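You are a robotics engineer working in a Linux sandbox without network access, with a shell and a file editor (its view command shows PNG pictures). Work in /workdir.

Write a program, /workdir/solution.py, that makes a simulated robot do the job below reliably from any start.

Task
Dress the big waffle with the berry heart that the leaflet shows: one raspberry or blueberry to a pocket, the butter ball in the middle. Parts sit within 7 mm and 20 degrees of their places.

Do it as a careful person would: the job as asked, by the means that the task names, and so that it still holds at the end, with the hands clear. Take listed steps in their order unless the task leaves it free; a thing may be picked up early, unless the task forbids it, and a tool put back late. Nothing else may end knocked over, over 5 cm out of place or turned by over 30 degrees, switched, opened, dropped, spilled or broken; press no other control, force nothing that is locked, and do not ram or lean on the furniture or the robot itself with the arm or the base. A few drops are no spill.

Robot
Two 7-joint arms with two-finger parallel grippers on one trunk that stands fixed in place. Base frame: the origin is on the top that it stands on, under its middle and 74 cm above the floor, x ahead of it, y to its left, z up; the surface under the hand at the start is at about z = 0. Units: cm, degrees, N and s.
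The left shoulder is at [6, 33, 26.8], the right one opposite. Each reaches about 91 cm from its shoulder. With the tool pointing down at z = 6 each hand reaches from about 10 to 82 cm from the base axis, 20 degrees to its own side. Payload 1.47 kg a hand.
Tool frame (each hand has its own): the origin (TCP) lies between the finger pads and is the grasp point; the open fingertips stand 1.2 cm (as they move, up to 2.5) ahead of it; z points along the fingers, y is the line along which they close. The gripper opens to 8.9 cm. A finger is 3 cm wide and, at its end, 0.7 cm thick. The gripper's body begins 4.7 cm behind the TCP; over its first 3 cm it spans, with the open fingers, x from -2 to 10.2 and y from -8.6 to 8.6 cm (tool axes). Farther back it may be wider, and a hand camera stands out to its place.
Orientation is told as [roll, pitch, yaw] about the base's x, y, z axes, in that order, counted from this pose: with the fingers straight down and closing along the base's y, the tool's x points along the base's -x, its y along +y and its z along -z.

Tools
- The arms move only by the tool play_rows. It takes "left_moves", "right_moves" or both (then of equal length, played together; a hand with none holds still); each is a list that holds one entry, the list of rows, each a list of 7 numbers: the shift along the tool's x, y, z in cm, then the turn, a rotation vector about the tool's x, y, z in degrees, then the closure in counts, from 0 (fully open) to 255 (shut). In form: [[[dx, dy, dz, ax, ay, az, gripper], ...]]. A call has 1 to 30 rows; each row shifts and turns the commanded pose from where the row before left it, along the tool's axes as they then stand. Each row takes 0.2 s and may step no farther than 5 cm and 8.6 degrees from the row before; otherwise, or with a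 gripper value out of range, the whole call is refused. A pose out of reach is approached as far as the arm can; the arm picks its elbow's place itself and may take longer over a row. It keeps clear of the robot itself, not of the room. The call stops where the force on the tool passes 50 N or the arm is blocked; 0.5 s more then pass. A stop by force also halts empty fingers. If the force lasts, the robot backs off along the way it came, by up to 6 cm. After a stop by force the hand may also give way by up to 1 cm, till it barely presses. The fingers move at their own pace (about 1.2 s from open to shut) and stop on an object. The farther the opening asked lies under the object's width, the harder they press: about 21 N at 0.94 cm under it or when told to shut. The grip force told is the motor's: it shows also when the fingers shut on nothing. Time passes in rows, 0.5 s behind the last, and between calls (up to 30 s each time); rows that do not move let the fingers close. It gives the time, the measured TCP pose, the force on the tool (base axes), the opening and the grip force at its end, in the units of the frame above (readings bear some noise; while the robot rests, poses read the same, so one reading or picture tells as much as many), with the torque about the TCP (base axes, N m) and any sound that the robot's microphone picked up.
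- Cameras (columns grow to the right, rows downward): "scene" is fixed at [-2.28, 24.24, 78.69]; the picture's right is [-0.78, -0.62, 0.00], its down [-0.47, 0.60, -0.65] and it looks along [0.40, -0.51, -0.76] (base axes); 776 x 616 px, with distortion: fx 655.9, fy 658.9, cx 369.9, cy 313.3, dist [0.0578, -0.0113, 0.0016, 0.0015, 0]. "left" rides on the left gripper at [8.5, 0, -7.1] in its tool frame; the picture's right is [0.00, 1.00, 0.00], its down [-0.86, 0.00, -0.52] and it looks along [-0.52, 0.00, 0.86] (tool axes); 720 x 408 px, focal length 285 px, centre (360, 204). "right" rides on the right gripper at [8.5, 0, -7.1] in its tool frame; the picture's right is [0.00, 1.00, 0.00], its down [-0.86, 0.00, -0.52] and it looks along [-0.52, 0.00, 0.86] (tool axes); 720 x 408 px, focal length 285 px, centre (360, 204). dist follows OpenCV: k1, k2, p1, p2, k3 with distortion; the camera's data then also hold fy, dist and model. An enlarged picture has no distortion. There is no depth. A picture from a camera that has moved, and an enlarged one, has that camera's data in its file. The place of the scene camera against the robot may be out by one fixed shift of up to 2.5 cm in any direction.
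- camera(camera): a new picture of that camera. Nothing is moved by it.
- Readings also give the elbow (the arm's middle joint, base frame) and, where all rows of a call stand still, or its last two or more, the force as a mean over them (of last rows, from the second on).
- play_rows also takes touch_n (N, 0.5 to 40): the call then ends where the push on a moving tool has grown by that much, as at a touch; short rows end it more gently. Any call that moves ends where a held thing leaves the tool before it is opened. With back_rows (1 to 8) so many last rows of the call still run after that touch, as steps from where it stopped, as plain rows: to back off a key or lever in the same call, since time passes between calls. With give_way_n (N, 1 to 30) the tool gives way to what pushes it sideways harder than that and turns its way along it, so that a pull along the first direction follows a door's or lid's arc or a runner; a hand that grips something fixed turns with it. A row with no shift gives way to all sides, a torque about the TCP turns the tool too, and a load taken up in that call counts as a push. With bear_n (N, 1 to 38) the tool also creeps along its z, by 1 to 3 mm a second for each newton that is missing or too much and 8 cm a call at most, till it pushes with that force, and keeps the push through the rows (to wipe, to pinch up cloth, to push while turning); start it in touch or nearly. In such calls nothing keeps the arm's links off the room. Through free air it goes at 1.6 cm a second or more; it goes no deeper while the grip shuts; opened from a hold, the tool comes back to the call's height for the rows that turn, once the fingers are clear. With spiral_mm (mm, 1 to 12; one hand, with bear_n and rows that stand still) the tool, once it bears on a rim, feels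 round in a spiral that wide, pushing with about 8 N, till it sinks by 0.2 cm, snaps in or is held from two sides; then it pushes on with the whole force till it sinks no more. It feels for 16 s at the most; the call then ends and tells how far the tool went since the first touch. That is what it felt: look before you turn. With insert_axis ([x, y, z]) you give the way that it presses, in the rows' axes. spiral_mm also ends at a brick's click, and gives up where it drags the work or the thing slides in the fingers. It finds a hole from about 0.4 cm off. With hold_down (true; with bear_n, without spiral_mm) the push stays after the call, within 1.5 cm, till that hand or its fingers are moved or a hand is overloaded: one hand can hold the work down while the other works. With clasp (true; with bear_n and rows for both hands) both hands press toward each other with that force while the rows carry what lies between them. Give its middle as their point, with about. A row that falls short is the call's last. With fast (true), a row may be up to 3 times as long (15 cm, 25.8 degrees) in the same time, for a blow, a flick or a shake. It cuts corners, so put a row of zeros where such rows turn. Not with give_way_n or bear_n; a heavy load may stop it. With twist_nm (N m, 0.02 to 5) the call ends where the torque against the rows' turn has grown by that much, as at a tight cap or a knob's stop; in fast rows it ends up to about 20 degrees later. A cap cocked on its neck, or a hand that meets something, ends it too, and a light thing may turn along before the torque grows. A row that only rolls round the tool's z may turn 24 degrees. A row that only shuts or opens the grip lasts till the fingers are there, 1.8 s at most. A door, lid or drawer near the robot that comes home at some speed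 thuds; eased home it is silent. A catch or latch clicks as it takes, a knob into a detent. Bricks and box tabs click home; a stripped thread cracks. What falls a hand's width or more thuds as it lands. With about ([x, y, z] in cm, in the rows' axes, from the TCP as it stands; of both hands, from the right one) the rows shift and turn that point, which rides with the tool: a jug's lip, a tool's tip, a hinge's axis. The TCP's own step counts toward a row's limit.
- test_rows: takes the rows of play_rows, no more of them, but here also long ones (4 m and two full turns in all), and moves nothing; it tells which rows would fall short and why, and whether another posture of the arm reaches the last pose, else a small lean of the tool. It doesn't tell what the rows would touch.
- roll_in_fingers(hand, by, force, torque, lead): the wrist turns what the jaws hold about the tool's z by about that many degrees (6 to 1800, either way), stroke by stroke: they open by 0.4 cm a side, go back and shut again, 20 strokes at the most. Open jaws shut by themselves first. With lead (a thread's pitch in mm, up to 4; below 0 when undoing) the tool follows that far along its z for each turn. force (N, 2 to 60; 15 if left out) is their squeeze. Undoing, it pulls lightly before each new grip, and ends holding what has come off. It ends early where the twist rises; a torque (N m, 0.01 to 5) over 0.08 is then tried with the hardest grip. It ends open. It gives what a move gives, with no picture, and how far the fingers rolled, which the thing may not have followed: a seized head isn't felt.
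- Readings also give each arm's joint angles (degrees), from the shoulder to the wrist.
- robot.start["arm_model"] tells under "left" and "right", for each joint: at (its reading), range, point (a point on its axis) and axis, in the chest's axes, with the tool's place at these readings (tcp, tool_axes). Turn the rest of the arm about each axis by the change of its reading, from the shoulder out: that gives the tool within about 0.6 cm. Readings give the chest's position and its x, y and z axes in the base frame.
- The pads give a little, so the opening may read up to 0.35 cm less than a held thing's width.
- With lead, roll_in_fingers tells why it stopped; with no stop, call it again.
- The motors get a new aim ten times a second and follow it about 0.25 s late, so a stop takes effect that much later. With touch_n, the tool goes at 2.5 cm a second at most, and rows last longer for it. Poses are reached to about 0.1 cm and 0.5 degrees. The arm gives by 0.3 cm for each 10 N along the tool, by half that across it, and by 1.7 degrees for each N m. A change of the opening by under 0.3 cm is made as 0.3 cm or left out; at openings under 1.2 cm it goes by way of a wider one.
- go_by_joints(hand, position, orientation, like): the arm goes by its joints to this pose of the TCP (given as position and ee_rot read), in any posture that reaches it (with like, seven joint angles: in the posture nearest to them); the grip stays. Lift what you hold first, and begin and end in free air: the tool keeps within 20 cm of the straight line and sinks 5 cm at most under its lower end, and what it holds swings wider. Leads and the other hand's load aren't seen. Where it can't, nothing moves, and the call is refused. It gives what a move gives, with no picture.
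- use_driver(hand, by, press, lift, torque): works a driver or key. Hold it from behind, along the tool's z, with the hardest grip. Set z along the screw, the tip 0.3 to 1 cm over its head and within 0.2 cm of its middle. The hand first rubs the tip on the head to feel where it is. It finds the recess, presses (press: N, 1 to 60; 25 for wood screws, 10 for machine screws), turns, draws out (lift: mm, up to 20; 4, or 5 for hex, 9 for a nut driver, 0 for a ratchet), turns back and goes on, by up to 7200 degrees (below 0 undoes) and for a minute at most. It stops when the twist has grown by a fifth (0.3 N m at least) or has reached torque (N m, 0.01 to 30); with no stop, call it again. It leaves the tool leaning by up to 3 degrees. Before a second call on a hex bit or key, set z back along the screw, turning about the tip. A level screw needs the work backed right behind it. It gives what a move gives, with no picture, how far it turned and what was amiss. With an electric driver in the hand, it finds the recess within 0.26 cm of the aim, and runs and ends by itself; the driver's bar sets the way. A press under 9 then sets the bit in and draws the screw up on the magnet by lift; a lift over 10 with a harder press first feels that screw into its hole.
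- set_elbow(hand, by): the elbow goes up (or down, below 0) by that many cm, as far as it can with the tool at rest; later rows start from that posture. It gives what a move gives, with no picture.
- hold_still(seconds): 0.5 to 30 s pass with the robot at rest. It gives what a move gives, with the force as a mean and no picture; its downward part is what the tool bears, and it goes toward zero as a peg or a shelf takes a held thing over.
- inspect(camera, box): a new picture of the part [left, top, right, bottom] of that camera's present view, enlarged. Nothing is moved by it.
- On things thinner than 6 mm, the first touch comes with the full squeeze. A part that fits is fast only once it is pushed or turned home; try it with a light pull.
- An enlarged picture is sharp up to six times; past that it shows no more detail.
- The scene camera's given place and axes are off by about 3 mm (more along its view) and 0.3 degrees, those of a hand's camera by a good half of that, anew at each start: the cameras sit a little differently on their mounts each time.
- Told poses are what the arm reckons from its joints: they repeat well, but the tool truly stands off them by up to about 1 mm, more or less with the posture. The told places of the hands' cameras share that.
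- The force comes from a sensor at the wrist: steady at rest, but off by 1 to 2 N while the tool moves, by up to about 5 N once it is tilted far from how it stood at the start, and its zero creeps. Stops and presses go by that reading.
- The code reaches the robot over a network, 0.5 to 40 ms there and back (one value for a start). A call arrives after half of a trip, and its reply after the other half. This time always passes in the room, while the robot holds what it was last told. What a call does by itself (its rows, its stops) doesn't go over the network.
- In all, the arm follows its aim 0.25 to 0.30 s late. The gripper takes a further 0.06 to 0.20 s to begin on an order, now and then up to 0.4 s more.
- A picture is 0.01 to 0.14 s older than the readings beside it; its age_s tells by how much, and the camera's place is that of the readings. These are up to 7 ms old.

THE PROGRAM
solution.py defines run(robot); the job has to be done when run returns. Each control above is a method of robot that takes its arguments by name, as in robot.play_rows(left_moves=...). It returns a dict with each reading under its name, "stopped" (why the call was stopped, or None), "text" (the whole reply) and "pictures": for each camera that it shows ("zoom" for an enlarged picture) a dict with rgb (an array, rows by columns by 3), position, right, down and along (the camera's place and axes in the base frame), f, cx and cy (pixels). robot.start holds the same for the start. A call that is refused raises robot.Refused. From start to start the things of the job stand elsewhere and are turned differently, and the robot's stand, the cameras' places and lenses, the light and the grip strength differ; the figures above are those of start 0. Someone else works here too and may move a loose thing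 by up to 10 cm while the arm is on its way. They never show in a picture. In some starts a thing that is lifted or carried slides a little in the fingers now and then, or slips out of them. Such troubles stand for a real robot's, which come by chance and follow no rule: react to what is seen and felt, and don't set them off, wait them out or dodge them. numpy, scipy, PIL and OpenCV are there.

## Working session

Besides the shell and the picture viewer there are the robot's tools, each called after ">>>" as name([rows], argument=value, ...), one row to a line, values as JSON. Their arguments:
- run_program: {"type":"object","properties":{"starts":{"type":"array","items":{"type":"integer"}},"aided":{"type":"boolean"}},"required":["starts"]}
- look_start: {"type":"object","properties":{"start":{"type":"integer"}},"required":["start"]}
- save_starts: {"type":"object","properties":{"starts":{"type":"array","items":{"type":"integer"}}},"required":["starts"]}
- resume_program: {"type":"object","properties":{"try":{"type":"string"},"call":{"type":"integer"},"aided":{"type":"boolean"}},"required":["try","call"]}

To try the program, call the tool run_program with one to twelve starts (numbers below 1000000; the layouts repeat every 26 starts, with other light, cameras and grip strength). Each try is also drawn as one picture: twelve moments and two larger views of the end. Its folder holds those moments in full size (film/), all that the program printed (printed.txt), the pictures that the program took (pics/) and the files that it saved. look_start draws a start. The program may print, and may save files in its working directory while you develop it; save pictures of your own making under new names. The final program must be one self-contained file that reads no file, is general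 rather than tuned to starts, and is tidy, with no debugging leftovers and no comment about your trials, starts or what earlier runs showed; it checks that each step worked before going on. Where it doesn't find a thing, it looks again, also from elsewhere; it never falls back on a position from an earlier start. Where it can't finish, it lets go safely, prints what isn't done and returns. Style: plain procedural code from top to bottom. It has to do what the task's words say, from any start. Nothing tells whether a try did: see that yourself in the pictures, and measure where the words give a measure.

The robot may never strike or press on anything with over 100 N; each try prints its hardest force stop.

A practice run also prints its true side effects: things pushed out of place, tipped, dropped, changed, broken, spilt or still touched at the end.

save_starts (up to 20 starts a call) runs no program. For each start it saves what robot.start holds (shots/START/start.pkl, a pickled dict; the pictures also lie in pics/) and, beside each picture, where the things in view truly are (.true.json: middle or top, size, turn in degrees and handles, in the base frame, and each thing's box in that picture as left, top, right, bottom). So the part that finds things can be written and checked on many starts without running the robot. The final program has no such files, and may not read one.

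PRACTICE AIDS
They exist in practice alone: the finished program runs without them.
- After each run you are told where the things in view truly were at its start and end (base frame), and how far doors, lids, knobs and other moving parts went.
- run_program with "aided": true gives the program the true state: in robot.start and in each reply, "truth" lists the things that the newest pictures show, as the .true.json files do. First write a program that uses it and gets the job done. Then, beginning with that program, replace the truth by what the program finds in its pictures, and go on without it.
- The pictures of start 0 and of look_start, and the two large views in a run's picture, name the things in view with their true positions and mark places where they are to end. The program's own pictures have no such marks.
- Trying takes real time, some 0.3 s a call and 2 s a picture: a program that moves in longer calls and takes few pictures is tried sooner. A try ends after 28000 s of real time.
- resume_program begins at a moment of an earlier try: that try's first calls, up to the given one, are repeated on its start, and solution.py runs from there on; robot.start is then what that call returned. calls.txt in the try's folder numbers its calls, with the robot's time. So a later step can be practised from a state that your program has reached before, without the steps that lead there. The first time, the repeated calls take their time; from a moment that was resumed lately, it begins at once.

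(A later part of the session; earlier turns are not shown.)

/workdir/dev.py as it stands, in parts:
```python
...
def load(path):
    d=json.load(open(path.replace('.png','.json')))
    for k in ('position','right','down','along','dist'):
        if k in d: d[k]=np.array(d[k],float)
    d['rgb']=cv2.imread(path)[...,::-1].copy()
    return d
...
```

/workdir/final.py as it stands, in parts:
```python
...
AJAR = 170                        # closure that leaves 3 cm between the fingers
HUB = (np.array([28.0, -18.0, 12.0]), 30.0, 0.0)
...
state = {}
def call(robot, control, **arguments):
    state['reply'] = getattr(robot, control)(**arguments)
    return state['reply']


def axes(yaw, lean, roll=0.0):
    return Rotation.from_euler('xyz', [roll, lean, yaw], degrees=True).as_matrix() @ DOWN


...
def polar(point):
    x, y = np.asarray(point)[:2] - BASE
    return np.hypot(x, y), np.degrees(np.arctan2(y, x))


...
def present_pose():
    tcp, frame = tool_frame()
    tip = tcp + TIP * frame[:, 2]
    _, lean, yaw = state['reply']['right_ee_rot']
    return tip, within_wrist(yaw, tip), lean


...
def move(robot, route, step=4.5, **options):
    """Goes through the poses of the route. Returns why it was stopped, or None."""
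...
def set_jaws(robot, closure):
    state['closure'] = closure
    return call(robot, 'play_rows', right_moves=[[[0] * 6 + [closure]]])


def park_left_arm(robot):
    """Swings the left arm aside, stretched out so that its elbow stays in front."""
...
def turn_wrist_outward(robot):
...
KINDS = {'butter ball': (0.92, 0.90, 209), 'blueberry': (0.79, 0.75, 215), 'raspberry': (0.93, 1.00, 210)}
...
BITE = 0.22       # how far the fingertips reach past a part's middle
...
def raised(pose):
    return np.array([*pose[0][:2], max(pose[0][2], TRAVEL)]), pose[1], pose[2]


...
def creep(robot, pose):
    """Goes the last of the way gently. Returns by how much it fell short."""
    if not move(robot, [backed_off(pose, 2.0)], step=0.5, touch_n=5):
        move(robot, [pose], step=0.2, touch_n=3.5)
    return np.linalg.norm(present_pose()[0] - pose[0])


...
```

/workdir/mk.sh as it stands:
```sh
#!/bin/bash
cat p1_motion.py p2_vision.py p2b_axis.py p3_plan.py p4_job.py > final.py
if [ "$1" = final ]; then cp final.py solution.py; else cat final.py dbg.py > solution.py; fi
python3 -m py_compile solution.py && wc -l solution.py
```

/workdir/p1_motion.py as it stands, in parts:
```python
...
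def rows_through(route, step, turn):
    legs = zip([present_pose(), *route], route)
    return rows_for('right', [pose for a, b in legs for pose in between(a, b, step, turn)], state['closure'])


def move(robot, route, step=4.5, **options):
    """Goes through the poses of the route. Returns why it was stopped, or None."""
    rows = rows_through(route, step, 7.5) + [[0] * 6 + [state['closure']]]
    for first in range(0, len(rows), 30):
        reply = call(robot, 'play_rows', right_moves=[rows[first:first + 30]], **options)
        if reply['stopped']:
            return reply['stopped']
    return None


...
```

```bash
cd /workdir && for d in runs/023*; do echo $d; sort $d/log.txt; done
```

```text
runs/023_start0
blue 215 1.58/3.4/3.1 1.58/2.8/3.0 1.58/3.9/3.4 1.52/2.7/3.0 1.55/2.8/3.1 1.58/3.8/3.9 1.58/4.0/4.5 1.58/2.2/2.5 1.52/2.8/3.6 1.58/2.9/3.1 1.58/3.7/4.2 1.58/4.2/3.9
blue 219 1.52/4.7/4.6 1.55/4.3/4.3 1.55/6.6/6.2 1.58/4.3/4.9 1.58/5.6/6.0 1.55/6.3/6.4 1.55/5.9/6.6 1.55/5.5/6.4 1.55/6.4/5.8 1.55/5.9/6.1 1.55/5.9/6.0 1.55/5.9/5.9
blue 221 1.52/5.8/6.3 1.55/6.8/6.8 1.55/6.4/6.3 1.55/6.2/6.0 1.49/5.7/6.3 1.52/6.6/6.6 1.55/6.6/6.0 1.55/6.6/6.5 1.55/5.5/6.0 1.49/6.0/5.7 1.52/5.9/6.1 1.55/6.4/6.7
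rasp 212 1.68/2.9/2.9 1.65/3.9/3.5 1.68/2.8/3.1 1.68/3.9/3.4 1.68/2.3/2.7 1.65/1.5/2.3 1.68/2.3/2.4 1.72/2.4/2.9 1.68/3.5/3.5 1.68/2.4/3.0 1.65/3.2/3.4 1.68/3.6/2.8
rasp 214 1.65/3.9/3.6 1.58/4.3/3.3 1.65/2.9/2.4 1.58/3.4/3.7 1.58/2.0/2.2 1.58/4.2/3.5 1.65/3.6/3.0 1.65/3.4/3.3 1.65/3.8/3.9 1.58/3.8/3.1 1.65/3.0/3.3 1.65/4.8/4.0
rasp 216 1.58/4.8/4.3 1.58/3.9/3.7 1.55/4.5/3.9 1.52/3.7/3.7 1.55/4.2/4.5 1.55/4.2/4.2 1.55/4.5/4.1 1.55/4.1/4.5 1.52/4.1/3.6 1.55/4.5/4.3 1.55/4.7/4.2 1.55/4.3/3.7
rasp 218 1.58/4.7/4.3 1.55/4.4/4.0 1.55/4.4/3.9 1.52/3.6/4.0 1.55/4.6/3.8 1.55/4.8/4.8 1.55/4.4/4.3 1.55/4.4/3.9 1.52/3.7/3.8 1.55/4.2/3.8 1.55/4.6/4.1 1.55/4.6/3.8
rasp 220 1.49/5.6/4.9 1.49/5.2/4.4 1.49/4.3/4.7 1.45/4.3/4.2 1.49/5.1/4.4 1.52/4.5/4.6 1.49/5.3/4.3 1.45/4.3/4.6 1.45/4.8/4.2 1.45/4.1/4.0 1.45/4.1/3.7 1.45/4.5/3.9
rasp 220 1.52/5.3/4.9 1.52/4.3/4.9 1.45/5.0/4.6 1.45/4.2/4.1 1.49/5.1/5.2 1.49/4.6/4.7 1.52/4.2/4.3 1.49/4.7/5.0 1.49/4.6/4.0 1.49/4.0/4.5 1.52/4.7/4.7 1.52/4.4/5.2
runs/023_start115
blue 215 1.51/5.4/5.6 1.55/4.8/4.9 1.51/4.2/4.2 1.64/6.2/6.5 1.64/8.0/8.1 1.72/8.8/8.3 1.81/15.6/15.8 1.64/5.8/5.1 1.45/1.2/1.6 1.89/13.5/13.5 1.47/1.9/2.0 1.36/0.1/0.1
blue 219 1.51/8.9/9.3 1.51/7.0/7.0 1.47/5.2/5.8 1.47/7.2/7.6 1.51/7.2/7.6 1.51/7.4/7.7 1.51/7.5/7.8 1.47/7.1/7.1 1.51/8.1/8.0 1.51/9.2/8.5 1.51/8.0/7.3 1.51/7.1/7.5
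rasp 212 1.64/3.3/3.6 2.29/1.1/1.3 1.85/1.3/0.1 1.51/0.3/0.3 1.51/0.2/0.3 1.51/0.0/0.2 1.51/0.1/0.3 1.55/0.9/1.1 1.51/0.1/0.0 1.51/0.1/0.0 1.51/0.1/0.0 1.51/0.1/0.0
rasp 212 2.35/1.1/1.2 1.55/0.6/0.8 1.55/1.7/2.4 2.48/0.6/0.0 1.47/0.1/0.0 1.47/0.1/0.0 1.47/0.0/0.1 1.47/0.1/0.0 1.51/0.1/0.5 1.51/0.4/0.9 1.55/0.6/1.0 1.51/1.6/1.0
rasp 214 1.47/1.3/0.5 1.45/0.0/0.1 1.45/0.1/0.0 1.45/0.0/0.2 1.45/0.3/0.0 1.47/0.1/0.2 1.51/0.8/1.5 1.47/1.5/1.3 2.25/1.3/0.0 1.41/0.0/0.1 1.41/0.1/0.0 1.41/0.0/0.1
rasp 214 1.51/4.0/4.9 1.55/4.0/4.0 1.60/3.6/3.8 1.55/4.1/4.4 1.51/2.1/3.3 1.55/3.6/4.2 1.55/4.0/3.5 1.60/3.6/3.8 1.51/3.2/1.5 1.47/1.0/1.3 2.04/1.2/0.1 1.45/0.0/0.1
rasp 216 1.32/0.0/0.1 1.32/0.0/0.1 1.32/0.0/0.1 1.32/0.0/0.0 1.32/0.0/0.1 1.32/0.1/0.1 1.32/0.0/0.1 1.32/0.2/0.1 1.32/0.0/0.2 1.32/0.1/0.1 1.32/0.2/0.0 1.32/0.0/0.1
rasp 220 1.24/0.0/0.1 1.24/0.0/0.1 1.24/0.1/0.1 1.24/0.1/0.1 1.24/0.1/0.0 1.24/0.0/0.1 1.24/0.1/0.0 1.24/0.0/0.0 1.24/0.0/0.1 1.24/0.1/0.1 1.24/0.1/0.1 1.24/0.0/0.0
runs/023_start120
blue 215 1.52/3.4/3.7 1.55/3.2/3.6 1.52/2.9/3.6 1.52/3.2/3.2 1.52/2.5/2.7 1.48/2.3/2.5 1.52/2.8/2.7 1.52/3.1/3.4 1.55/2.5/3.0 1.55/3.0/2.7 1.52/2.3/2.6 1.52/3.3/2.7
blue 221 1.45/6.5/6.4 1.40/5.2/5.7 1.45/7.4/7.0 1.45/7.1/7.2 1.15/0.1/0.5 1.20/1.6/0.9 1.20/0.5/0.3 0.95/11.1/10.6 1.20/0.1/0.0 1.20/0.7/0.5 1.20/1.8/1.4 1.25/2.3/2.0
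rasp 212 1.68/4.0/4.3 1.65/4.5/3.8 1.65/2.3/2.7 1.65/3.1/3.2 1.68/3.8/3.0 1.60/4.7/3.0 1.65/3.3/3.2 1.60/2.8/2.2 1.65/2.5/3.1 1.68/3.7/4.3 1.60/3.0/2.6 1.60/2.9/3.0
rasp 214 1.60/4.5/4.6 1.55/5.1/4.4 1.55/3.3/3.3 1.52/2.8/2.8 1.55/3.1/3.4 1.60/3.2/3.1 1.60/6.1/4.9 1.60/3.5/2.9 1.25/21.6/1.3 1.45/0.2/0.0 1.45/0.2/0.2 1.45/0.0/0.0
rasp 216 1.55/6.3/6.3 1.52/4.5/4.6 1.55/6.1/6.3 1.55/6.5/6.3 1.55/5.9/6.1 1.55/5.1/5.2 1.55/5.2/5.5 1.55/5.9/5.8 1.60/5.2/5.8 1.60/6.1/5.6 1.60/5.7/5.8 1.55/5.5/5.2
rasp 218 1.45/4.3/4.2 1.40/3.9/4.2 1.45/3.5/3.6 1.48/3.1/4.2 1.48/5.8/6.0 1.48/4.0/4.4 1.48/5.3/5.2 1.45/6.2/0.3 1.32/0.3/0.4 1.32/0.5/0.3 1.32/0.1/0.0 1.32/0.1/0.1
rasp 218 1.52/5.7/6.1 1.52/5.2/5.6 1.52/5.8/5.6 1.48/5.1/5.1 1.52/6.3/5.6 1.52/5.3/5.5 1.52/5.6/5.7 1.52/5.8/5.1 1.52/5.6/5.7 1.52/6.1/5.6 1.52/5.6/5.4 1.48/3.9/5.0
rasp 220 1.40/6.8/6.7 1.40/5.4/5.7 1.40/7.0/6.8 1.45/4.4/4.4 1.45/5.7/5.6 1.45/5.5/5.3 1.45/5.4/5.1 1.45/5.6/5.6 1.45/5.6/5.0 1.45/5.2/5.1 1.45/5.6/5.5 1.45/5.2/5.0
runs/023_start2
blue 217 1.56/4.7/4.6 1.56/5.8/5.4 1.56/5.9/5.0 1.52/4.6/4.6 1.52/5.3/5.2 1.52/5.8/6.5 1.56/4.4/4.4 1.52/5.1/5.0 1.48/4.5/4.8 1.52/3.6/4.5 1.56/4.8/5.7 1.56/6.5/5.5
blue 219 1.52/6.7/6.3 1.48/5.4/5.8 1.44/5.1/5.8 1.48/5.8/6.0 1.52/5.9/5.8 1.52/7.2/6.3 1.48/6.0/5.1 1.44/5.6/5.5 1.48/5.8/5.7 1.52/5.9/5.5 1.52/6.2/6.0 1.52/5.3/5.5
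blue 221 1.44/7.3/6.9 1.44/5.5/6.3 1.41/5.4/5.4 1.44/5.9/5.9 1.44/6.9/7.0 1.48/6.2/5.6 1.44/6.8/7.0 1.41/7.1/6.5 1.48/6.8/6.7 1.48/6.9/7.0 1.48/7.1/7.4 1.44/6.7/6.9
rasp 212 1.63/3.0/2.6 1.67/3.2/4.0 1.52/10.4/0.1 1.48/0.1/0.1 1.48/0.1/0.1 1.52/0.0/0.2 1.52/0.5/0.2 1.52/0.7/0.2 1.56/0.1/0.8 1.67/0.9/0.1 1.48/0.0/0.1 1.48/0.0/0.0
rasp 212 1.67/3.4/3.0 1.48/0.0/1.1 1.52/0.6/1.0 1.52/0.4/1.0 1.56/1.0/0.6 1.56/2.0/2.6 2.39/0.8/0.1 1.52/0.2/0.1 1.52/0.0/0.0 1.56/0.4/0.4 1.52/1.9/1.6 1.56/0.8/1.1
rasp 214 1.60/4.9/3.7 1.56/2.7/2.2 1.56/2.2/2.8 1.60/3.5/2.9 1.44/0.0/1.1 1.48/2.1/2.1 1.77/0.5/0.0 1.41/0.0/0.0 1.41/0.0/0.1 1.41/0.2/0.0 1.41/0.1/0.4 1.44/0.5/1.0
rasp 216 1.52/4.7/4.6 1.56/3.3/3.5 1.52/4.4/4.1 1.52/3.6/3.4 1.56/3.5/3.8 1.52/4.0/3.8 1.56/3.7/3.9 1.52/4.2/4.3 1.56/4.0/4.0 1.52/4.2/4.4 1.56/4.1/3.5 1.52/4.4/3.9
rasp 218 1.48/4.7/4.6 1.44/4.8/5.6 1.44/3.5/3.8 1.44/3.3/0.3 1.31/1.5/1.7 1.37/1.6/1.5 1.31/10.3/1.0 1.27/0.1/0.1 1.27/0.1/0.0 1.27/0.1/0.0 1.27/0.5/0.0 1.31/0.8/0.7
rasp 218 1.48/5.0/4.9 1.44/4.7/4.6 1.48/3.8/4.5 1.48/5.0/4.6 1.52/4.1/3.5 1.48/4.4/4.5 1.44/4.9/4.7 1.48/4.2/3.5 1.48/5.1/4.8 1.52/4.1/3.8 1.48/4.8/4.5 1.48/5.2/4.5
rasp 220 1.20/0.1/0.1 1.20/0.1/0.0 1.20/0.0/0.0 1.20/0.1/0.0 1.20/0.0/0.0 1.20/0.0/0.0 1.20/0.1/0.0 1.20/0.0/0.1 1.20/0.0/0.1 1.20/0.1/0.0 1.20/0.0/0.0 1.20/0.0/0.1
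rasp 220 1.44/5.7/5.2 1.41/4.4/4.5 1.37/4.2/4.0 1.37/3.2/2.9 1.37/3.3/3.1 1.37/3.0/2.4 1.37/3.5/2.9 1.31/3.4/3.0 1.31/3.0/2.7 1.31/2.6/3.3 1.31/2.9/2.9 1.31/2.7/3.1
```

```bash
cd /workdir && cat final.py > solution.py; cat >> solution.py <<'E'

def run(robot):
    import time,pickle
    state.update(reply=robot.start, closure=AJAR)
    out=open('log.txt','w')
    def P(*a): print(*a,file=out,flush=True)
    T={tuple(t['centre']):t for t in robot.start['truth']}
    park_left_arm(robot); turn_wrist_outward(robot)
    move(robot,[HUB])
    D=[]
    for c,g in (((35.0, -14.0, 1.0),212),((18.0, -23.4, 1.0),216),((19.5, -13.6, 1.0),210)):
        c=np.array(c)
        set_jaws(robot,AJAR)
        pose=(c-[0,0,BITE],-90 if c[0]>30 else 0,0)
        move(robot,[raised(present_pose()),raised(pose)])
        creep(robot,pose)
        for i in range(6):
            set_jaws(robot,40)
            move(robot,[(pose[0],pose[1]+i*4,0)],step=1)
            t0=state['reply']['clock']
            r=call(robot,'play_rows',right_moves=[[[0.06,0,0,0,0,0,g]]]); L=[]
            while r['clock']<t0+2.6 and len(L)<70:
                L.append((r['clock']-t0,r['right_opening'],r['right_grip_force']))
                time.sleep(0.01)
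                r=robot.test_rows(right_moves=[[[0,0,-1,0,0,0,g]]])
                if 'clock' not in r: P(r); return
            D.append((g,L)); pickle.dump(D,open('d.pkl','wb'))
        set_jaws(robot,AJAR)
    move(robot,[raised(present_pose())])
E
```

```text
(no output)
```

>>> run_program(starts=[2])

```text
start 2: the program crashed; ended at 0 s after 0 calls; force stops 0; side effects: none; picture: runs/024_start2/film.png
truly, at the start (base frame, cm): raspberry middle [35.0, -14.0, 1.0], turned -152.0 degrees; raspberry middle [40.2, -6.0, 1.4], turned -115.0 degrees; raspberry middle [34.1, -4.5, 1.4], turned -30.0 degrees; blueberry middle [40.2, 1.0, 1.2], turned -23.0 degrees; raspberry middle [26.9, -6.1, 1.4], turned -104.0 degrees; blueberry middle [50.5, 1.4, 1.2], turned -105.0 degrees; raspberry middle [14.7, -13.3, 1.0], turned 118.0 degrees; raspberry middle [51.1, -23.3, 1.0], turned -69.0 degrees; blueberry middle [8.0, -11.4, 0.8], turned -150.0 degrees; butter ball middle [52.1, -8.0, 1.3], turned -162.0 degrees; blueberry middle [44.4, -5.3, 1.2], turned -70.0 degrees; raspberry middle [18.0, -23.4, 1.0], turned 117.0 degrees; raspberry middle [46.8, -15.5, 1.0], turned -58.0 degrees; blueberry middle [30.1, -2.6, 1.2], turned -31.0 degrees; raspberry middle [10.2, -3.5, 1.0], turned 146.0 degrees; raspberry middle [19.5, -13.6, 1.0], turned 12.0 degrees
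truly, at the end (base frame, cm): raspberry middle [35.0, -14.0, 1.0], turned -152.0 degrees; raspberry middle [40.2, -6.0, 1.4], turned -115.0 degrees; raspberry middle [34.1, -4.5, 1.4], turned -30.0 degrees; blueberry middle [40.2, 1.0, 1.2], turned -23.0 degrees; raspberry middle [26.9, -6.1, 1.4], turned -104.0 degrees; blueberry middle [50.5, 1.4, 1.2], turned -105.0 degrees; raspberry middle [14.7, -13.3, 1.0], turned 118.0 degrees; raspberry middle [51.1, -23.3, 1.0], turned -69.0 degrees; blueberry middle [8.0, -11.4, 0.8], turned -150.0 degrees; butter ball middle [52.1, -8.0, 1.3], turned -162.0 degrees; blueberry middle [44.4, -5.3, 1.2], turned -70.0 degrees; raspberry middle [18.0, -23.4, 1.0], turned 117.0 degrees; raspberry middle [46.8, -15.5, 1.0], turned -58.0 degrees; blueberry middle [30.1, -2.6, 1.2], turned -31.0 degrees; raspberry middle [10.2, -3.5, 1.0], turned 146.0 degrees; raspberry middle [19.5, -13.6, 1.0], turned 12.0 degrees
Traceback (most recent call last):
  File "solution.py", line 933, in run
    T={tuple(t['centre']):t for t in robot.start['truth']}
                                     ~~~~~~~~~~~^^^^^^^^^
KeyError: 'truth'
```

```bash
cd /workdir && cat runs/024*/log.txt; python3 - <<'E'
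import pickle,glob
D=pickle.load(open(glob.glob('runs/024*/d.pkl')[0],'rb'))
for g,L in D: print(g,len(L),'%.1f-%.1f'%(L[0][0],L[-1][0]),' '.join('%.2f/%.1f'%l[1:] for l in L[:45]))
E
```

```text
Traceback (most recent call last):
  File "<stdin>", line 2, in <module>
IndexError: list index out of range
```

>>> run_program(starts=[2], aided=true)

```text
start 2: the program ran to its end; ended at 32 s after 17 calls; force stops 0; side effects: heart raspberry is still touched; picture: runs/025_start2/film.png
truly, at the start (base frame, cm): raspberry middle [35.0, -14.0, 1.0], turned -152.0 degrees; raspberry middle [40.2, -6.0, 1.4], turned -115.0 degrees; raspberry middle [34.1, -4.5, 1.4], turned -30.0 degrees; blueberry middle [40.2, 1.0, 1.2], turned -23.0 degrees; raspberry middle [26.9, -6.1, 1.4], turned -104.0 degrees; blueberry middle [50.5, 1.4, 1.2], turned -105.0 degrees; raspberry middle [14.7, -13.3, 1.0], turned 118.0 degrees; raspberry middle [51.1, -23.3, 1.0], turned -69.0 degrees; blueberry middle [8.0, -11.4, 0.8], turned -150.0 degrees; butter ball middle [52.1, -8.0, 1.3], turned -162.0 degrees; blueberry middle [44.4, -5.3, 1.2], turned -70.0 degrees; raspberry middle [18.0, -23.4, 1.0], turned 117.0 degrees; raspberry middle [46.8, -15.5, 1.0], turned -58.0 degrees; blueberry middle [30.1, -2.6, 1.2], turned -31.0 degrees; raspberry middle [10.2, -3.5, 1.0], turned 146.0 degrees; raspberry middle [19.5, -13.6, 1.0], turned 12.0 degrees
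truly, at the end (base frame, cm): raspberry middle [35.0, -14.0, 1.0], turned -152.0 degrees; raspberry middle [40.2, -6.0, 1.4], turned -115.0 degrees; raspberry middle [34.1, -4.5, 1.4], turned -30.0 degrees; blueberry middle [40.2, 1.0, 1.2], turned -23.0 degrees; raspberry middle [26.9, -6.1, 1.4], turned -104.0 degrees; blueberry middle [50.5, 1.4, 1.2], turned -105.0 degrees; raspberry middle [14.7, -13.3, 1.0], turned 118.0 degrees; raspberry middle [51.1, -23.3, 1.0], turned -69.0 degrees; blueberry middle [8.0, -11.4, 0.8], turned -150.0 degrees; butter ball middle [52.1, -8.0, 1.3], turned -162.0 degrees; blueberry middle [44.4, -5.3, 1.2], turned -70.0 degrees; raspberry middle [18.0, -23.4, 1.0], turned 117.0 degrees; raspberry middle [46.8, -15.5, 1.0], turned -58.0 degrees; blueberry middle [30.1, -2.6, 1.2], turned -31.0 degrees; raspberry middle [10.2, -3.5, 1.0], turned 146.0 degrees; raspberry middle [19.5, -13.6, 1.0], turned 12.0 degrees
```

```bash
cd /workdir && cat runs/025*/log.txt; python3 - <<'E'
import pickle,glob
D=pickle.load(open(glob.glob('runs/025*/d.pkl')[0],'rb'))
for g,L in D: print(g,len(L),'%.1f-%.1f'%(L[0][0],L[-1][0]),' '.join('%.2f/%.1f'%l[1:] for l in L[:45]))
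E
```

```text
{'stopped': None, 'text': 'every row is in reach', 'every row is in reach': '', 'truth': [{'name': 'raspberry', 'centre': [35.0, -14.0, 1.0], 'size': [1.9, 1.8, 2.0], 'yaw': -152.0, 'tilt': 0, 'foot_top_z': [0.0, 2.0]}, {'name': 'raspberry', 'centre': [40.2, -6.0, 1.4], 'size': [1.9, 1.8, 2.0], 'yaw': -115.0, 'tilt': 0, 'foot_top_z': [0.4, 2.4]}, {'name': 'raspberry', 'centre': [34.1, -4.5, 1.4], 'size': [1.9, 1.8, 2.0], 'yaw': -30.0, 'tilt': 0, 'foot_top_z': [0.4, 2.4]}, {'name': 'blueberry', 'centre': [40.2, 1.0, 1.2], 'size': [1.7, 1.6, 1.5], 'yaw': -23.0, 'tilt': 0, 'foot_top_z': [0.4, 1.9]}, {'name': 'raspberry', 'centre': [26.9, -6.1, 1.4], 'size': [1.9, 1.8, 2.0], 'yaw': -104.0, 'tilt': 0, 'foot_top_z': [0.4, 2.4]}, {'name': 'blueberry', 'centre': [50.5, 1.4, 1.2], 'size': [1.7, 1.6, 1.5], 'yaw': -105.0, 'tilt': 0, 'foot_top_z': [0.4, 1.9]}, {'name': 'raspberry', 'centre': [14.7, -13.3, 1.0], 'size': [1.9, 1.8, 2.0], 'yaw': 118.0, 'tilt': 0, 'foot_top_z': [0.0, 2.0]}, {'name': 'raspberry', 'centre': [51.1, -23.3, 1.0], 'size': [1.9, 1.8, 2.0], 'yaw': -69.0, 'tilt': 0, 'foot_top_z': [0.0, 2.0]}, {'name': 'blueberry', 'centre': [8.0, -11.4, 0.8], 'size': [1.7, 1.6, 1.5], 'yaw': -150.0, 'tilt': 0, 'foot_top_z': [0.0, 1.5]}, {'name': 'butter ball', 'centre': [52.1, -8.0, 1.3], 'size': [1.9, 1.8, 1.8], 'yaw': -162.0, 'tilt': 0, 'foot_top_z': [0.4, 2.2]}, {'name': 'blueberry', 'centre': [44.4, -5.3, 1.2], 'size': [1.7, 1.6, 1.5], 'yaw': -70.0, 'tilt': 0, 'foot_top_z': [0.4, 1.9]}, {'name': 'raspberry', 'centre': [18.0, -23.4, 1.0], 'size': [1.9, 1.8, 2.0], 'yaw': 117.0, 'tilt': 0, 'foot_top_z': [0.0, 2.0]}, {'name': 'raspberry', 'centre': [46.8, -15.5, 1.0], 'size': [1.9, 1.8, 2.0], 'yaw': -58.0, 'tilt': 0, 'foot_top_z': [0.0, 2.0]}, {'name': 'blueberry',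 'centre': [30.1, -2.6, 1.2], 'size': [1.7, 1.6, 1.5], 'yaw': -31.0, 'tilt': 0, 'foot_top_z': [0.4, 1.9]}, {'name': 'raspberry', 'centre': [10.2, -3.5, 1.0], 'size': [1.9, 1.8, 2.0], 'yaw': 146.0, 'tilt': 0, 'foot_top_z': [0.0, 2.0]}, {'name': 'raspberry', 'centre': [19.5, -13.6, 1.0], 'size': [1.9, 1.8, 2.0], 'yaw': 12.0, 'tilt': 0, 'foot_top_z': [0.0, 2.0]}], 'pictures': {}}Traceback (most recent call last):
  File "<stdin>", line 2, in <module>
IndexError: list index out of range
```

```bash
cd /workdir && sed -i "s/r=robot.test_rows(right_moves=\[\[\[0,0,-1,0,0,0,g\]\]\])/r=robot.camera(camera='right')/; s/len(L)<70/len(L)<22/; s/for i in range(6):/for i in range(3):/; s/set_jaws(robot,40)/set_jaws(robot,100)/; s/time.sleep(0.01)/time.sleep(0.015)/" solution.py && tail -32 solution.py | grep -n "camera\|len(L)"
```

```text
25:            while r['clock']<t0+2.6 and len(L)<22:
28:                r=robot.camera(camera='right')
```

>>> run_program(starts=[2], aided=true)

```text
start 2: the program ran to its end; ended at 31 s after 17 calls; force stops 0; side effects: heart raspberry is still touched; picture: runs/026_start2/film.png
truly, at the start (base frame, cm): raspberry middle [35.0, -14.0, 1.0], turned -152.0 degrees; raspberry middle [40.2, -6.0, 1.4], turned -115.0 degrees; raspberry middle [34.1, -4.5, 1.4], turned -30.0 degrees; blueberry middle [40.2, 1.0, 1.2], turned -23.0 degrees; raspberry middle [26.9, -6.1, 1.4], turned -104.0 degrees; blueberry middle [50.5, 1.4, 1.2], turned -105.0 degrees; raspberry middle [14.7, -13.3, 1.0], turned 118.0 degrees; raspberry middle [51.1, -23.3, 1.0], turned -69.0 degrees; blueberry middle [8.0, -11.4, 0.8], turned -150.0 degrees; butter ball middle [52.1, -8.0, 1.3], turned -162.0 degrees; blueberry middle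 [44.4, -5.3, 1.2], turned -70.0 degrees; raspberry middle [18.0, -23.4, 1.0], turned 117.0 degrees; raspberry middle [46.8, -15.5, 1.0], turned -58.0 degrees; blueberry middle [30.1, -2.6, 1.2], turned -31.0 degrees; raspberry middle [10.2, -3.5, 1.0], turned 146.0 degrees; raspberry middle [19.5, -13.6, 1.0], turned 12.0 degrees
truly, at the end (base frame, cm): raspberry middle [35.0, -14.0, 1.0], turned -152.0 degrees; raspberry middle [40.2, -6.0, 1.4], turned -115.0 degrees; raspberry middle [34.1, -4.5, 1.4], turned -30.0 degrees; blueberry middle [40.2, 1.0, 1.2], turned -23.0 degrees; raspberry middle [26.9, -6.1, 1.4], turned -104.0 degrees; blueberry middle [50.5, 1.4, 1.2], turned -105.0 degrees; raspberry middle [14.7, -13.3, 1.0], turned 118.0 degrees; raspberry middle [51.1, -23.3, 1.0], turned -69.0 degrees; blueberry middle [8.0, -11.4, 0.8], turned -150.0 degrees; butter ball middle [52.1, -8.0, 1.3], turned -162.0 degrees; blueberry middle [44.4, -5.3, 1.2], turned -70.0 degrees; raspberry middle [18.0, -23.4, 1.0], turned 117.0 degrees; raspberry middle [46.8, -15.5, 1.0], turned -58.0 degrees; blueberry middle [30.1, -2.6, 1.2], turned -31.0 degrees; raspberry middle [10.2, -3.5, 1.0], turned 146.0 degrees; raspberry middle [19.5, -13.6, 1.0], turned 12.0 degrees
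```

```bash
cd /workdir && cat runs/026*/log.txt | cut -c1-300; python3 - <<'E'
import pickle,glob
D=pickle.load(open(glob.glob('runs/026*/d.pkl')[0],'rb'))
for g,L in D: print(g,len(L),'%.1f-%.1f'%(L[0][0],L[-1][0]),' '.join('%.2f/%.1f'%l[1:] for l in L[:45]))
E
```

```text
{'stopped': None, 'text': 'taken', 'taken': '', 'truth': [{'name': 'raspberry', 'centre': [35.0, -14.0, 1.0], 'size': [1.9, 1.8, 2.0], 'yaw': -152.0, 'tilt': 0, 'foot_top_z': [0.0, 2.0]}, {'name': 'raspberry', 'centre': [40.2, -6.0, 1.4], 'size': [1.9, 1.8, 2.0], 'yaw': -115.0, 'tilt': 0, 'foot_top_
        [252, 251, 251],
        [253, 252, 251],
        ...,
        [ 24,  24,  35],
        [ 22,  22,  32],
        [ 25,  26,  32]],

       [[251, 249, 251],
        [255, 255, 255],
        [255, 255, 255],
        ...,
        [ 24,  24,  33],
        [ 24,  22,  33],
        [ 27,  28,  37]],

       [[255, 255, 255],
        [255, 255, 255],
        [255, 255, 255],
        ...,
        [ 24,  24,  32],
        [ 23,  22,  32],
        [ 22,  22,  31]],

       ...,

       [[117, 110,  91],
        [119, 113,  94],
        [117, 111,  94],
        ...,
        [157, 149, 129],
        [154, 147, 127],
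        [153, 149, 126]],

       [[120, 115,  95],
        [123, 117,  97],
        [120, 114,  96],
        ...,
        [154, 146, 127],
        [154, 147, 126],
        [153, 147, 127]],

       [[121, 115,  97],
        [119, 113,  94],
        [118, 114,  93],
        ...,
        [151, 145, 125],
        [148, 140, 121],
        [143, 137, 118]]], shape=(408, 720, 3), dtype=uint8)}}}Traceback (most recent call last):
  File "<stdin>", line 2, in <module>
IndexError: list index out of range
```

```bash
cd /workdir && cat > gripexp.py <<'E'

def run(robot):
    state.update(reply=robot.start, closure=AJAR)
    out=open('log.txt','w')
    def P(*a): print(*a,file=out,flush=True)
    T={tuple(t['centre']):t for t in robot.start['truth']}
    park_left_arm(robot); turn_wrist_outward(robot)
    move(robot,[HUB])
    T.update({tuple(t['centre']):t for t in robot.camera(camera='scene')['truth']})
    tray=[t for t in robot.start['truth'] if t['name']=='fruit dish']
    T=[t for t in T.values() if t['name'] in KINDS]
    rng=np.random.default_rng(int(abs(T[0]['yaw'])))
    n={k:int(rng.integers(6)) for k in KINDS}
    for t in T:
        c=np.array(t['centre']); k=t['name']
        if not 17<polar(c)[0]<50 or c[0]>47 or c[0]<10 or k not in COND: continue
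        if min(np.linalg.norm(c-u['centre']) for u in T if u is not t)<3.8: continue
        g,bite,mode=COND[k][n[k]%len(COND[k])]
        set_jaws(robot,AJAR)
        pose=(c-[0,0,bite],-90,0)
        move(robot,[raised(present_pose()),raised(pose)])
        now=[u for u in robot.camera(camera='right')['truth'] if u['name']==k and np.linalg.norm(c-u['centre'])<0.3]
        if not now or creep(robot,pose)>0.3: continue
        n[k]+=1
        L=[]
        for i in range(16):
            yaw=-90+(i%8-4)*4
            d=axes(yaw,0)@[rng.uniform(-.3,.3),(-1)**i*rng.uniform(0,.2),0]
            state['closure']=AJAR
            move(robot,[(c-[0,0,bite]+d,yaw,0)],step=1)
            if mode=='rest':
                r=set_jaws(robot,g); a=r['right_opening'],r['right_grip_force']
                r=call(robot,'play_rows',right_moves=[[[0]*6+[g]]*6])
            elif mode=='lift':
                r=set_jaws(robot,g); a=r['right_opening'],r['right_grip_force']
                r=call(robot,'play_rows',right_moves=[[[0,0,-.3,0,0,0,g]]+[[0]*6+[g]]*5+[[0,0,.27,0,0,0,g]]])
            L.append('%.2f/%.1f'%a+('/%.1f'%r['right_grip_force'] if abs(r['right_opening']-a[0])<.1 else '/%.1f@%.2f'%(r['right_grip_force'],r['right_opening']))+('S' if r['stopped'] else ''))
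            set_jaws(robot,AJAR)
            if i>1 and a[1]<.4 and r['right_grip_force']<.4: break
        P(k[:4],g,bite,mode,'tray' if c[2]>1.1 else 'table',' '.join(L))
    move(robot,[raised(present_pose())])
E
cat final.py > solution.py; echo "COND={'raspberry':[(214,.22,'rest'),(214,.65,'rest'),(214,.22,'lift')],'blueberry':[(215,.55,'rest')]}" >> solution.py; cat gripexp.py >> solution.py
```

```text
(no output)
```

>>> run_program(starts=[2,120,3], aided=true)

```text
start 2: the program crashed; ended at 196 s after 128 calls; force stops 0; side effects: heart raspberry broken; heart raspberry broken; picture: runs/027_start2/film.png
truly, at the start (base frame, cm): raspberry middle [35.0, -14.0, 1.0], turned -152.0 degrees; raspberry middle [40.2, -6.0, 1.4], turned -115.0 degrees; raspberry middle [34.1, -4.5, 1.4], turned -30.0 degrees; blueberry middle [40.2, 1.0, 1.2], turned -23.0 degrees; raspberry middle [26.9, -6.1, 1.4], turned -104.0 degrees; blueberry middle [50.5, 1.4, 1.2], turned -105.0 degrees; raspberry middle [14.7, -13.3, 1.0], turned 118.0 degrees; raspberry middle [51.1, -23.3, 1.0], turned -69.0 degrees; blueberry middle [8.0, -11.4, 0.8], turned -150.0 degrees; butter ball middle [52.1, -8.0, 1.3], turned -162.0 degrees; blueberry middle [44.4, -5.3, 1.2], turned -70.0 degrees; raspberry middle [18.0, -23.4, 1.0], turned 117.0 degrees; raspberry middle [46.8, -15.5, 1.0], turned -58.0 degrees; blueberry middle [30.1, -2.6, 1.2], turned -31.0 degrees; raspberry middle [10.2, -3.5, 1.0], turned 146.0 degrees; raspberry middle [19.5, -13.6, 1.0], turned 12.0 degrees
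truly, at the end (base frame, cm): raspberry middle [35.0, -14.0, 1.0], turned -128.0 degrees; raspberry middle [40.1, -6.0, 1.4], turned -114.0 degrees; raspberry middle [34.3, -4.6, 1.4], turned -31.0 degrees; blueberry middle [40.2, 1.0, 1.2], turned -23.0 degrees; raspberry middle [26.9, -6.1, 1.4], turned -104.0 degrees; blueberry middle [50.5, 1.4, 1.2], turned -105.0 degrees; raspberry middle [14.7, -13.3, 1.0], turned 118.0 degrees; raspberry middle [51.1, -23.3, 1.0], turned -69.0 degrees; blueberry middle [8.0, -11.4, 0.8], turned -150.0 degrees; butter ball middle [52.1, -8.0, 1.3], turned -162.0 degrees; blueberry middle [44.4, -5.3, 1.2], turned -70.0 degrees; raspberry middle [18.0, -23.4, 1.0], turned 117.0 degrees; raspberry middle [46.8, -15.5, 1.0], turned -58.0 degrees; blueberry middle [30.1, -2.6, 1.2], turned -31.0 degrees; raspberry middle [10.2, -3.5, 1.0], turned 146.0 degrees; raspberry middle [19.5, -13.6, 1.0], turned 12.0 degrees
Traceback (most recent call last):
  File "solution.py", line 948, in run
    move(robot,[raised(present_pose()),raised(pose)])
    ~~~~^^^^^^^^^^^^^^^^^^^^^^^^^^^^^^^^^^^^^^^^^^^^^
  File "solution.py", line 98, in move
    reply = call(robot, 'play_rows', right_moves=[rows[first:first + 30]], **options)
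  File "solution.py", line 27, in call
    state['reply'] = getattr(robot, control)(**arguments)
                     ~~~~~~~~~~~~~~~~~~~~~~~^^^^^^^^^^^^^
Refused: row 1 steps farther than a row can; nothing moved

start 120: the program crashed; ended at 77 s after 37 calls; force stops 0; side effects: none; picture: runs/027_start120/film.png
truly, at the start (base frame, cm): raspberry middle [11.2, 1.2, 1.0], turned 84.0 degrees; raspberry middle [50.3, 8.5, 1.4], turned 112.0 degrees; raspberry middle [50.2, -11.1, 1.0], turned 173.0 degrees; blueberry middle [51.1, 2.2, 1.2], turned -127.0 degrees; raspberry middle [30.4, -4.3, 1.0], turned -115.0 degrees; blueberry middle [46.6, 6.1, 1.2], turned 146.0 degrees; raspberry middle [44.5, 2.4, 1.4], turned -176.0 degrees; raspberry middle [17.4, 10.7, 1.0], turned -64.0 degrees; blueberry middle [25.0, 11.8, 1.2], turned -106.0 degrees; butter ball middle [52.0, -3.1, 0.9], turned 85.0 degrees; blueberry middle [46.8, -5.1, 0.8], turned 57.0 degrees; raspberry middle [37.0, -3.7, 1.0], turned -132.0 degrees; raspberry middle [14.2, -10.8, 1.0], turned 107.0 degrees; blueberry middle [26.1, 7.6, 1.2], turned 106.0 degrees; raspberry middle [41.9, -2.9, 1.0], turned 65.0 degrees; raspberry middle [42.5, 8.8, 1.4], turned 8.0 degrees
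truly, at the end (base frame, cm): raspberry middle [11.2, 1.2, 1.0], turned 84.0 degrees; raspberry middle [50.3, 8.5, 1.4], turned 112.0 degrees; raspberry middle [50.2, -11.1, 1.0], turned 173.0 degrees; blueberry middle [51.1, 2.2, 1.2], turned -127.0 degrees; raspberry middle [30.4, -4.3, 1.0], turned -115.0 degrees; blueberry middle [46.6, 6.1, 1.2], turned 146.0 degrees; raspberry middle [44.5, 2.4, 1.4], turned -176.0 degrees; raspberry middle [17.4, 10.7, 1.0], turned -64.0 degrees; blueberry middle [25.0, 11.8, 1.2], turned -106.0 degrees; butter ball middle [52.0, -3.1, 0.9], turned 85.0 degrees; blueberry middle [46.8, -5.1, 0.8], turned 57.0 degrees; raspberry middle [37.0, -3.7, 1.0], turned -132.0 degrees; raspberry middle [14.2, -10.8, 1.0], turned 107.0 degrees; blueberry middle [26.1, 7.6, 1.2], turned 106.0 degrees; raspberry middle [41.9, -2.9, 1.0], turned 65.0 degrees; raspberry middle [42.5, 8.8, 1.4], turned 8.0 degrees
Traceback (most recent call last):
  File "solution.py", line 948, in run
    move(robot,[raised(present_pose()),raised(pose)])
    ~~~~^^^^^^^^^^^^^^^^^^^^^^^^^^^^^^^^^^^^^^^^^^^^^
  File "solution.py", line 98, in move
    reply = call(robot, 'play_rows', right_moves=[rows[first:first + 30]], **options)
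  File "solution.py", line 27, in call
    state['reply'] = getattr(robot, control)(**arguments)
                     ~~~~~~~~~~~~~~~~~~~~~~~^^^^^^^^^^^^^
Refused: row 1 steps farther than a row can; nothing moved

start 3: the program crashed; ended at 75 s after 36 calls; force stops 0; side effects: none; picture: runs/027_start3/film.png
truly, at the start (base frame, cm): raspberry middle [47.7, -11.0, 1.0], turned -99.0 degrees; raspberry middle [49.2, -5.3, 1.4], turned 15.0 degrees; raspberry middle [7.4, -8.0, 1.0], turned -138.0 degrees; blueberry middle [18.7, -0.9, 0.8], turned -79.0 degrees; raspberry middle [42.6, -16.8, 1.0], turned -165.0 degrees; blueberry middle [37.6, -6.5, 1.2], turned -12.0 degrees; raspberry middle [4.3, -15.7, 1.0], turned 150.0 degrees; raspberry middle [50.8, -1.4, 1.4], turned -69.0 degrees; blueberry middle [37.0, -16.1, 0.8], turned 164.0 degrees; butter ball middle [15.4, -13.1, 0.9], turned -24.0 degrees; blueberry middle [14.7, -22.4, 0.8], turned 62.0 degrees; raspberry middle [44.0, 1.6, 1.4], turned 137.0 degrees; raspberry middle [43.1, -13.2, 1.0], turned 177.0 degrees; blueberry middle [9.6, -0.8, 0.8], turned 41.0 degrees; raspberry middle [33.0, -5.9, 1.4], turned -48.0 degrees; raspberry middle [30.0, -13.0, 1.0], turned 98.0 degrees
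truly, at the end (base frame, cm): raspberry middle [47.7, -11.0, 1.0], turned -99.0 degrees; raspberry middle [49.2, -5.3, 1.4], turned 15.0 degrees; raspberry middle [7.4, -8.0, 1.0], turned -138.0 degrees; blueberry middle [18.7, -0.9, 0.8], turned -79.0 degrees; raspberry middle [42.6, -16.8, 1.0], turned -165.0 degrees; blueberry middle [37.6, -6.5, 1.2], turned -12.0 degrees; raspberry middle [50.8, -1.4, 1.4], turned -69.0 degrees; blueberry middle [37.0, -16.1, 0.8], turned 164.0 degrees; butter ball middle [15.4, -13.1, 0.9], turned -24.0 degrees; raspberry middle [44.0, 1.6, 1.4], turned 137.0 degrees; raspberry middle [43.1, -13.2, 1.0], turned 177.0 degrees; raspberry middle [33.0, -5.9, 1.4], turned -48.0 degrees; raspberry middle [30.0, -13.0, 1.0], turned 98.0 degrees; fruit dish middle [37.8, -2.1, 0.6], turned -90.0 degrees; mini mould middle [33.3, 10.4, 0.7], turned -90.0 degrees; mini mould middle [41.8, 10.4, 0.7], turned -90.0 degrees
Traceback (most recent call last):
  File "solution.py", line 948, in run
    move(robot,[raised(present_pose()),raised(pose)])
    ~~~~^^^^^^^^^^^^^^^^^^^^^^^^^^^^^^^^^^^^^^^^^^^^^
  File "solution.py", line 98, in move
    reply = call(robot, 'play_rows', right_moves=[rows[first:first + 30]], **options)
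  File "solution.py", line 27, in call
    state['reply'] = getattr(robot, control)(**arguments)
                     ~~~~~~~~~~~~~~~~~~~~~~~^^^^^^^^^^^^^
Refused: row 1 steps farther than a row can; nothing moved
```

```bash
cd /workdir && for d in runs/027*; do echo $d; sort $d/log.txt; done
```

```text
runs/027_start120
runs/027_start2
rasp 214 0.22 lift table 1.56/4.4/4.3 1.60/3.7/2.9 1.60/3.1/3.0 1.56/3.7/3.8 1.56/3.5/3.3 1.56/2.5/2.9 1.52/2.5/2.2 1.52/2.3/2.1 1.52/2.6/2.1 1.52/1.9/2.3 1.52/2.9/2.6 1.52/2.8/2.8 1.52/3.3/3.1 1.56/2.6/3.1 1.56/2.7/2.6 1.56/3.1/2.7
rasp 214 0.22 rest tray 1.60/3.4/3.9 1.48/1.2/0.8@1.88S 1.44/0.0/0.1
rasp 214 0.65 rest tray 1.63/3.2/3.5 1.48/1.0/1.4@2.24S 1.41/0.0/0.0
runs/027_start3
```

```bash
cd /workdir && python3 - <<'E'
s=open('p1_motion.py').read()
s=s.replace('''    rows = rows_through(route, step, 7.5) + [[0] * 6 + [state['closure']]]
''','''    rows = rows_through(route, step, 7.5) + [[0] * 6 + [state['closure']]]
    pieces = int(np.linalg.norm(rows[0][3:6]) / 8.4 + np.linalg.norm(rows[0][:3]) / 50) + 1
    rows[:1] = [[*(value / pieces for value in rows[0][:6]), state['closure']]] * pieces
''')
open('p1_motion.py','w').write(s)
s=open('gripexp.py').read()
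s=s.replace("pose=(c-[0,0,bite],-90,0)","Y=90\n        pose=(c-[0,0,bite],Y,0)").replace("yaw=-90+","yaw=Y+")
s=s.replace("""            L.append(""","""            elif mode=='quick':
                r=call(robot,'play_rows',right_moves=[[[0,0,-.015,0,0,0,g]]*2+[[0,0,-.05,0,0,0,g]]*4]); a=r['right_opening'],r['right_grip_force']
                r=call(robot,'play_rows',right_moves=[[[0]*6+[g]]*6+[[0,0,.1,0,0,0,g]]])
            L.append(""")
open('gripexp.py','w').write(s)
E
./mk.sh; cat final.py > solution.py; echo "COND={'raspberry':[(214,.3,'quick'),(214,.3,'lift'),(214,.3,'quick'),(214,.3,'rest')]}" >> solution.py; cat gripexp.py >> solution.py
```

```text
991 solution.py
```

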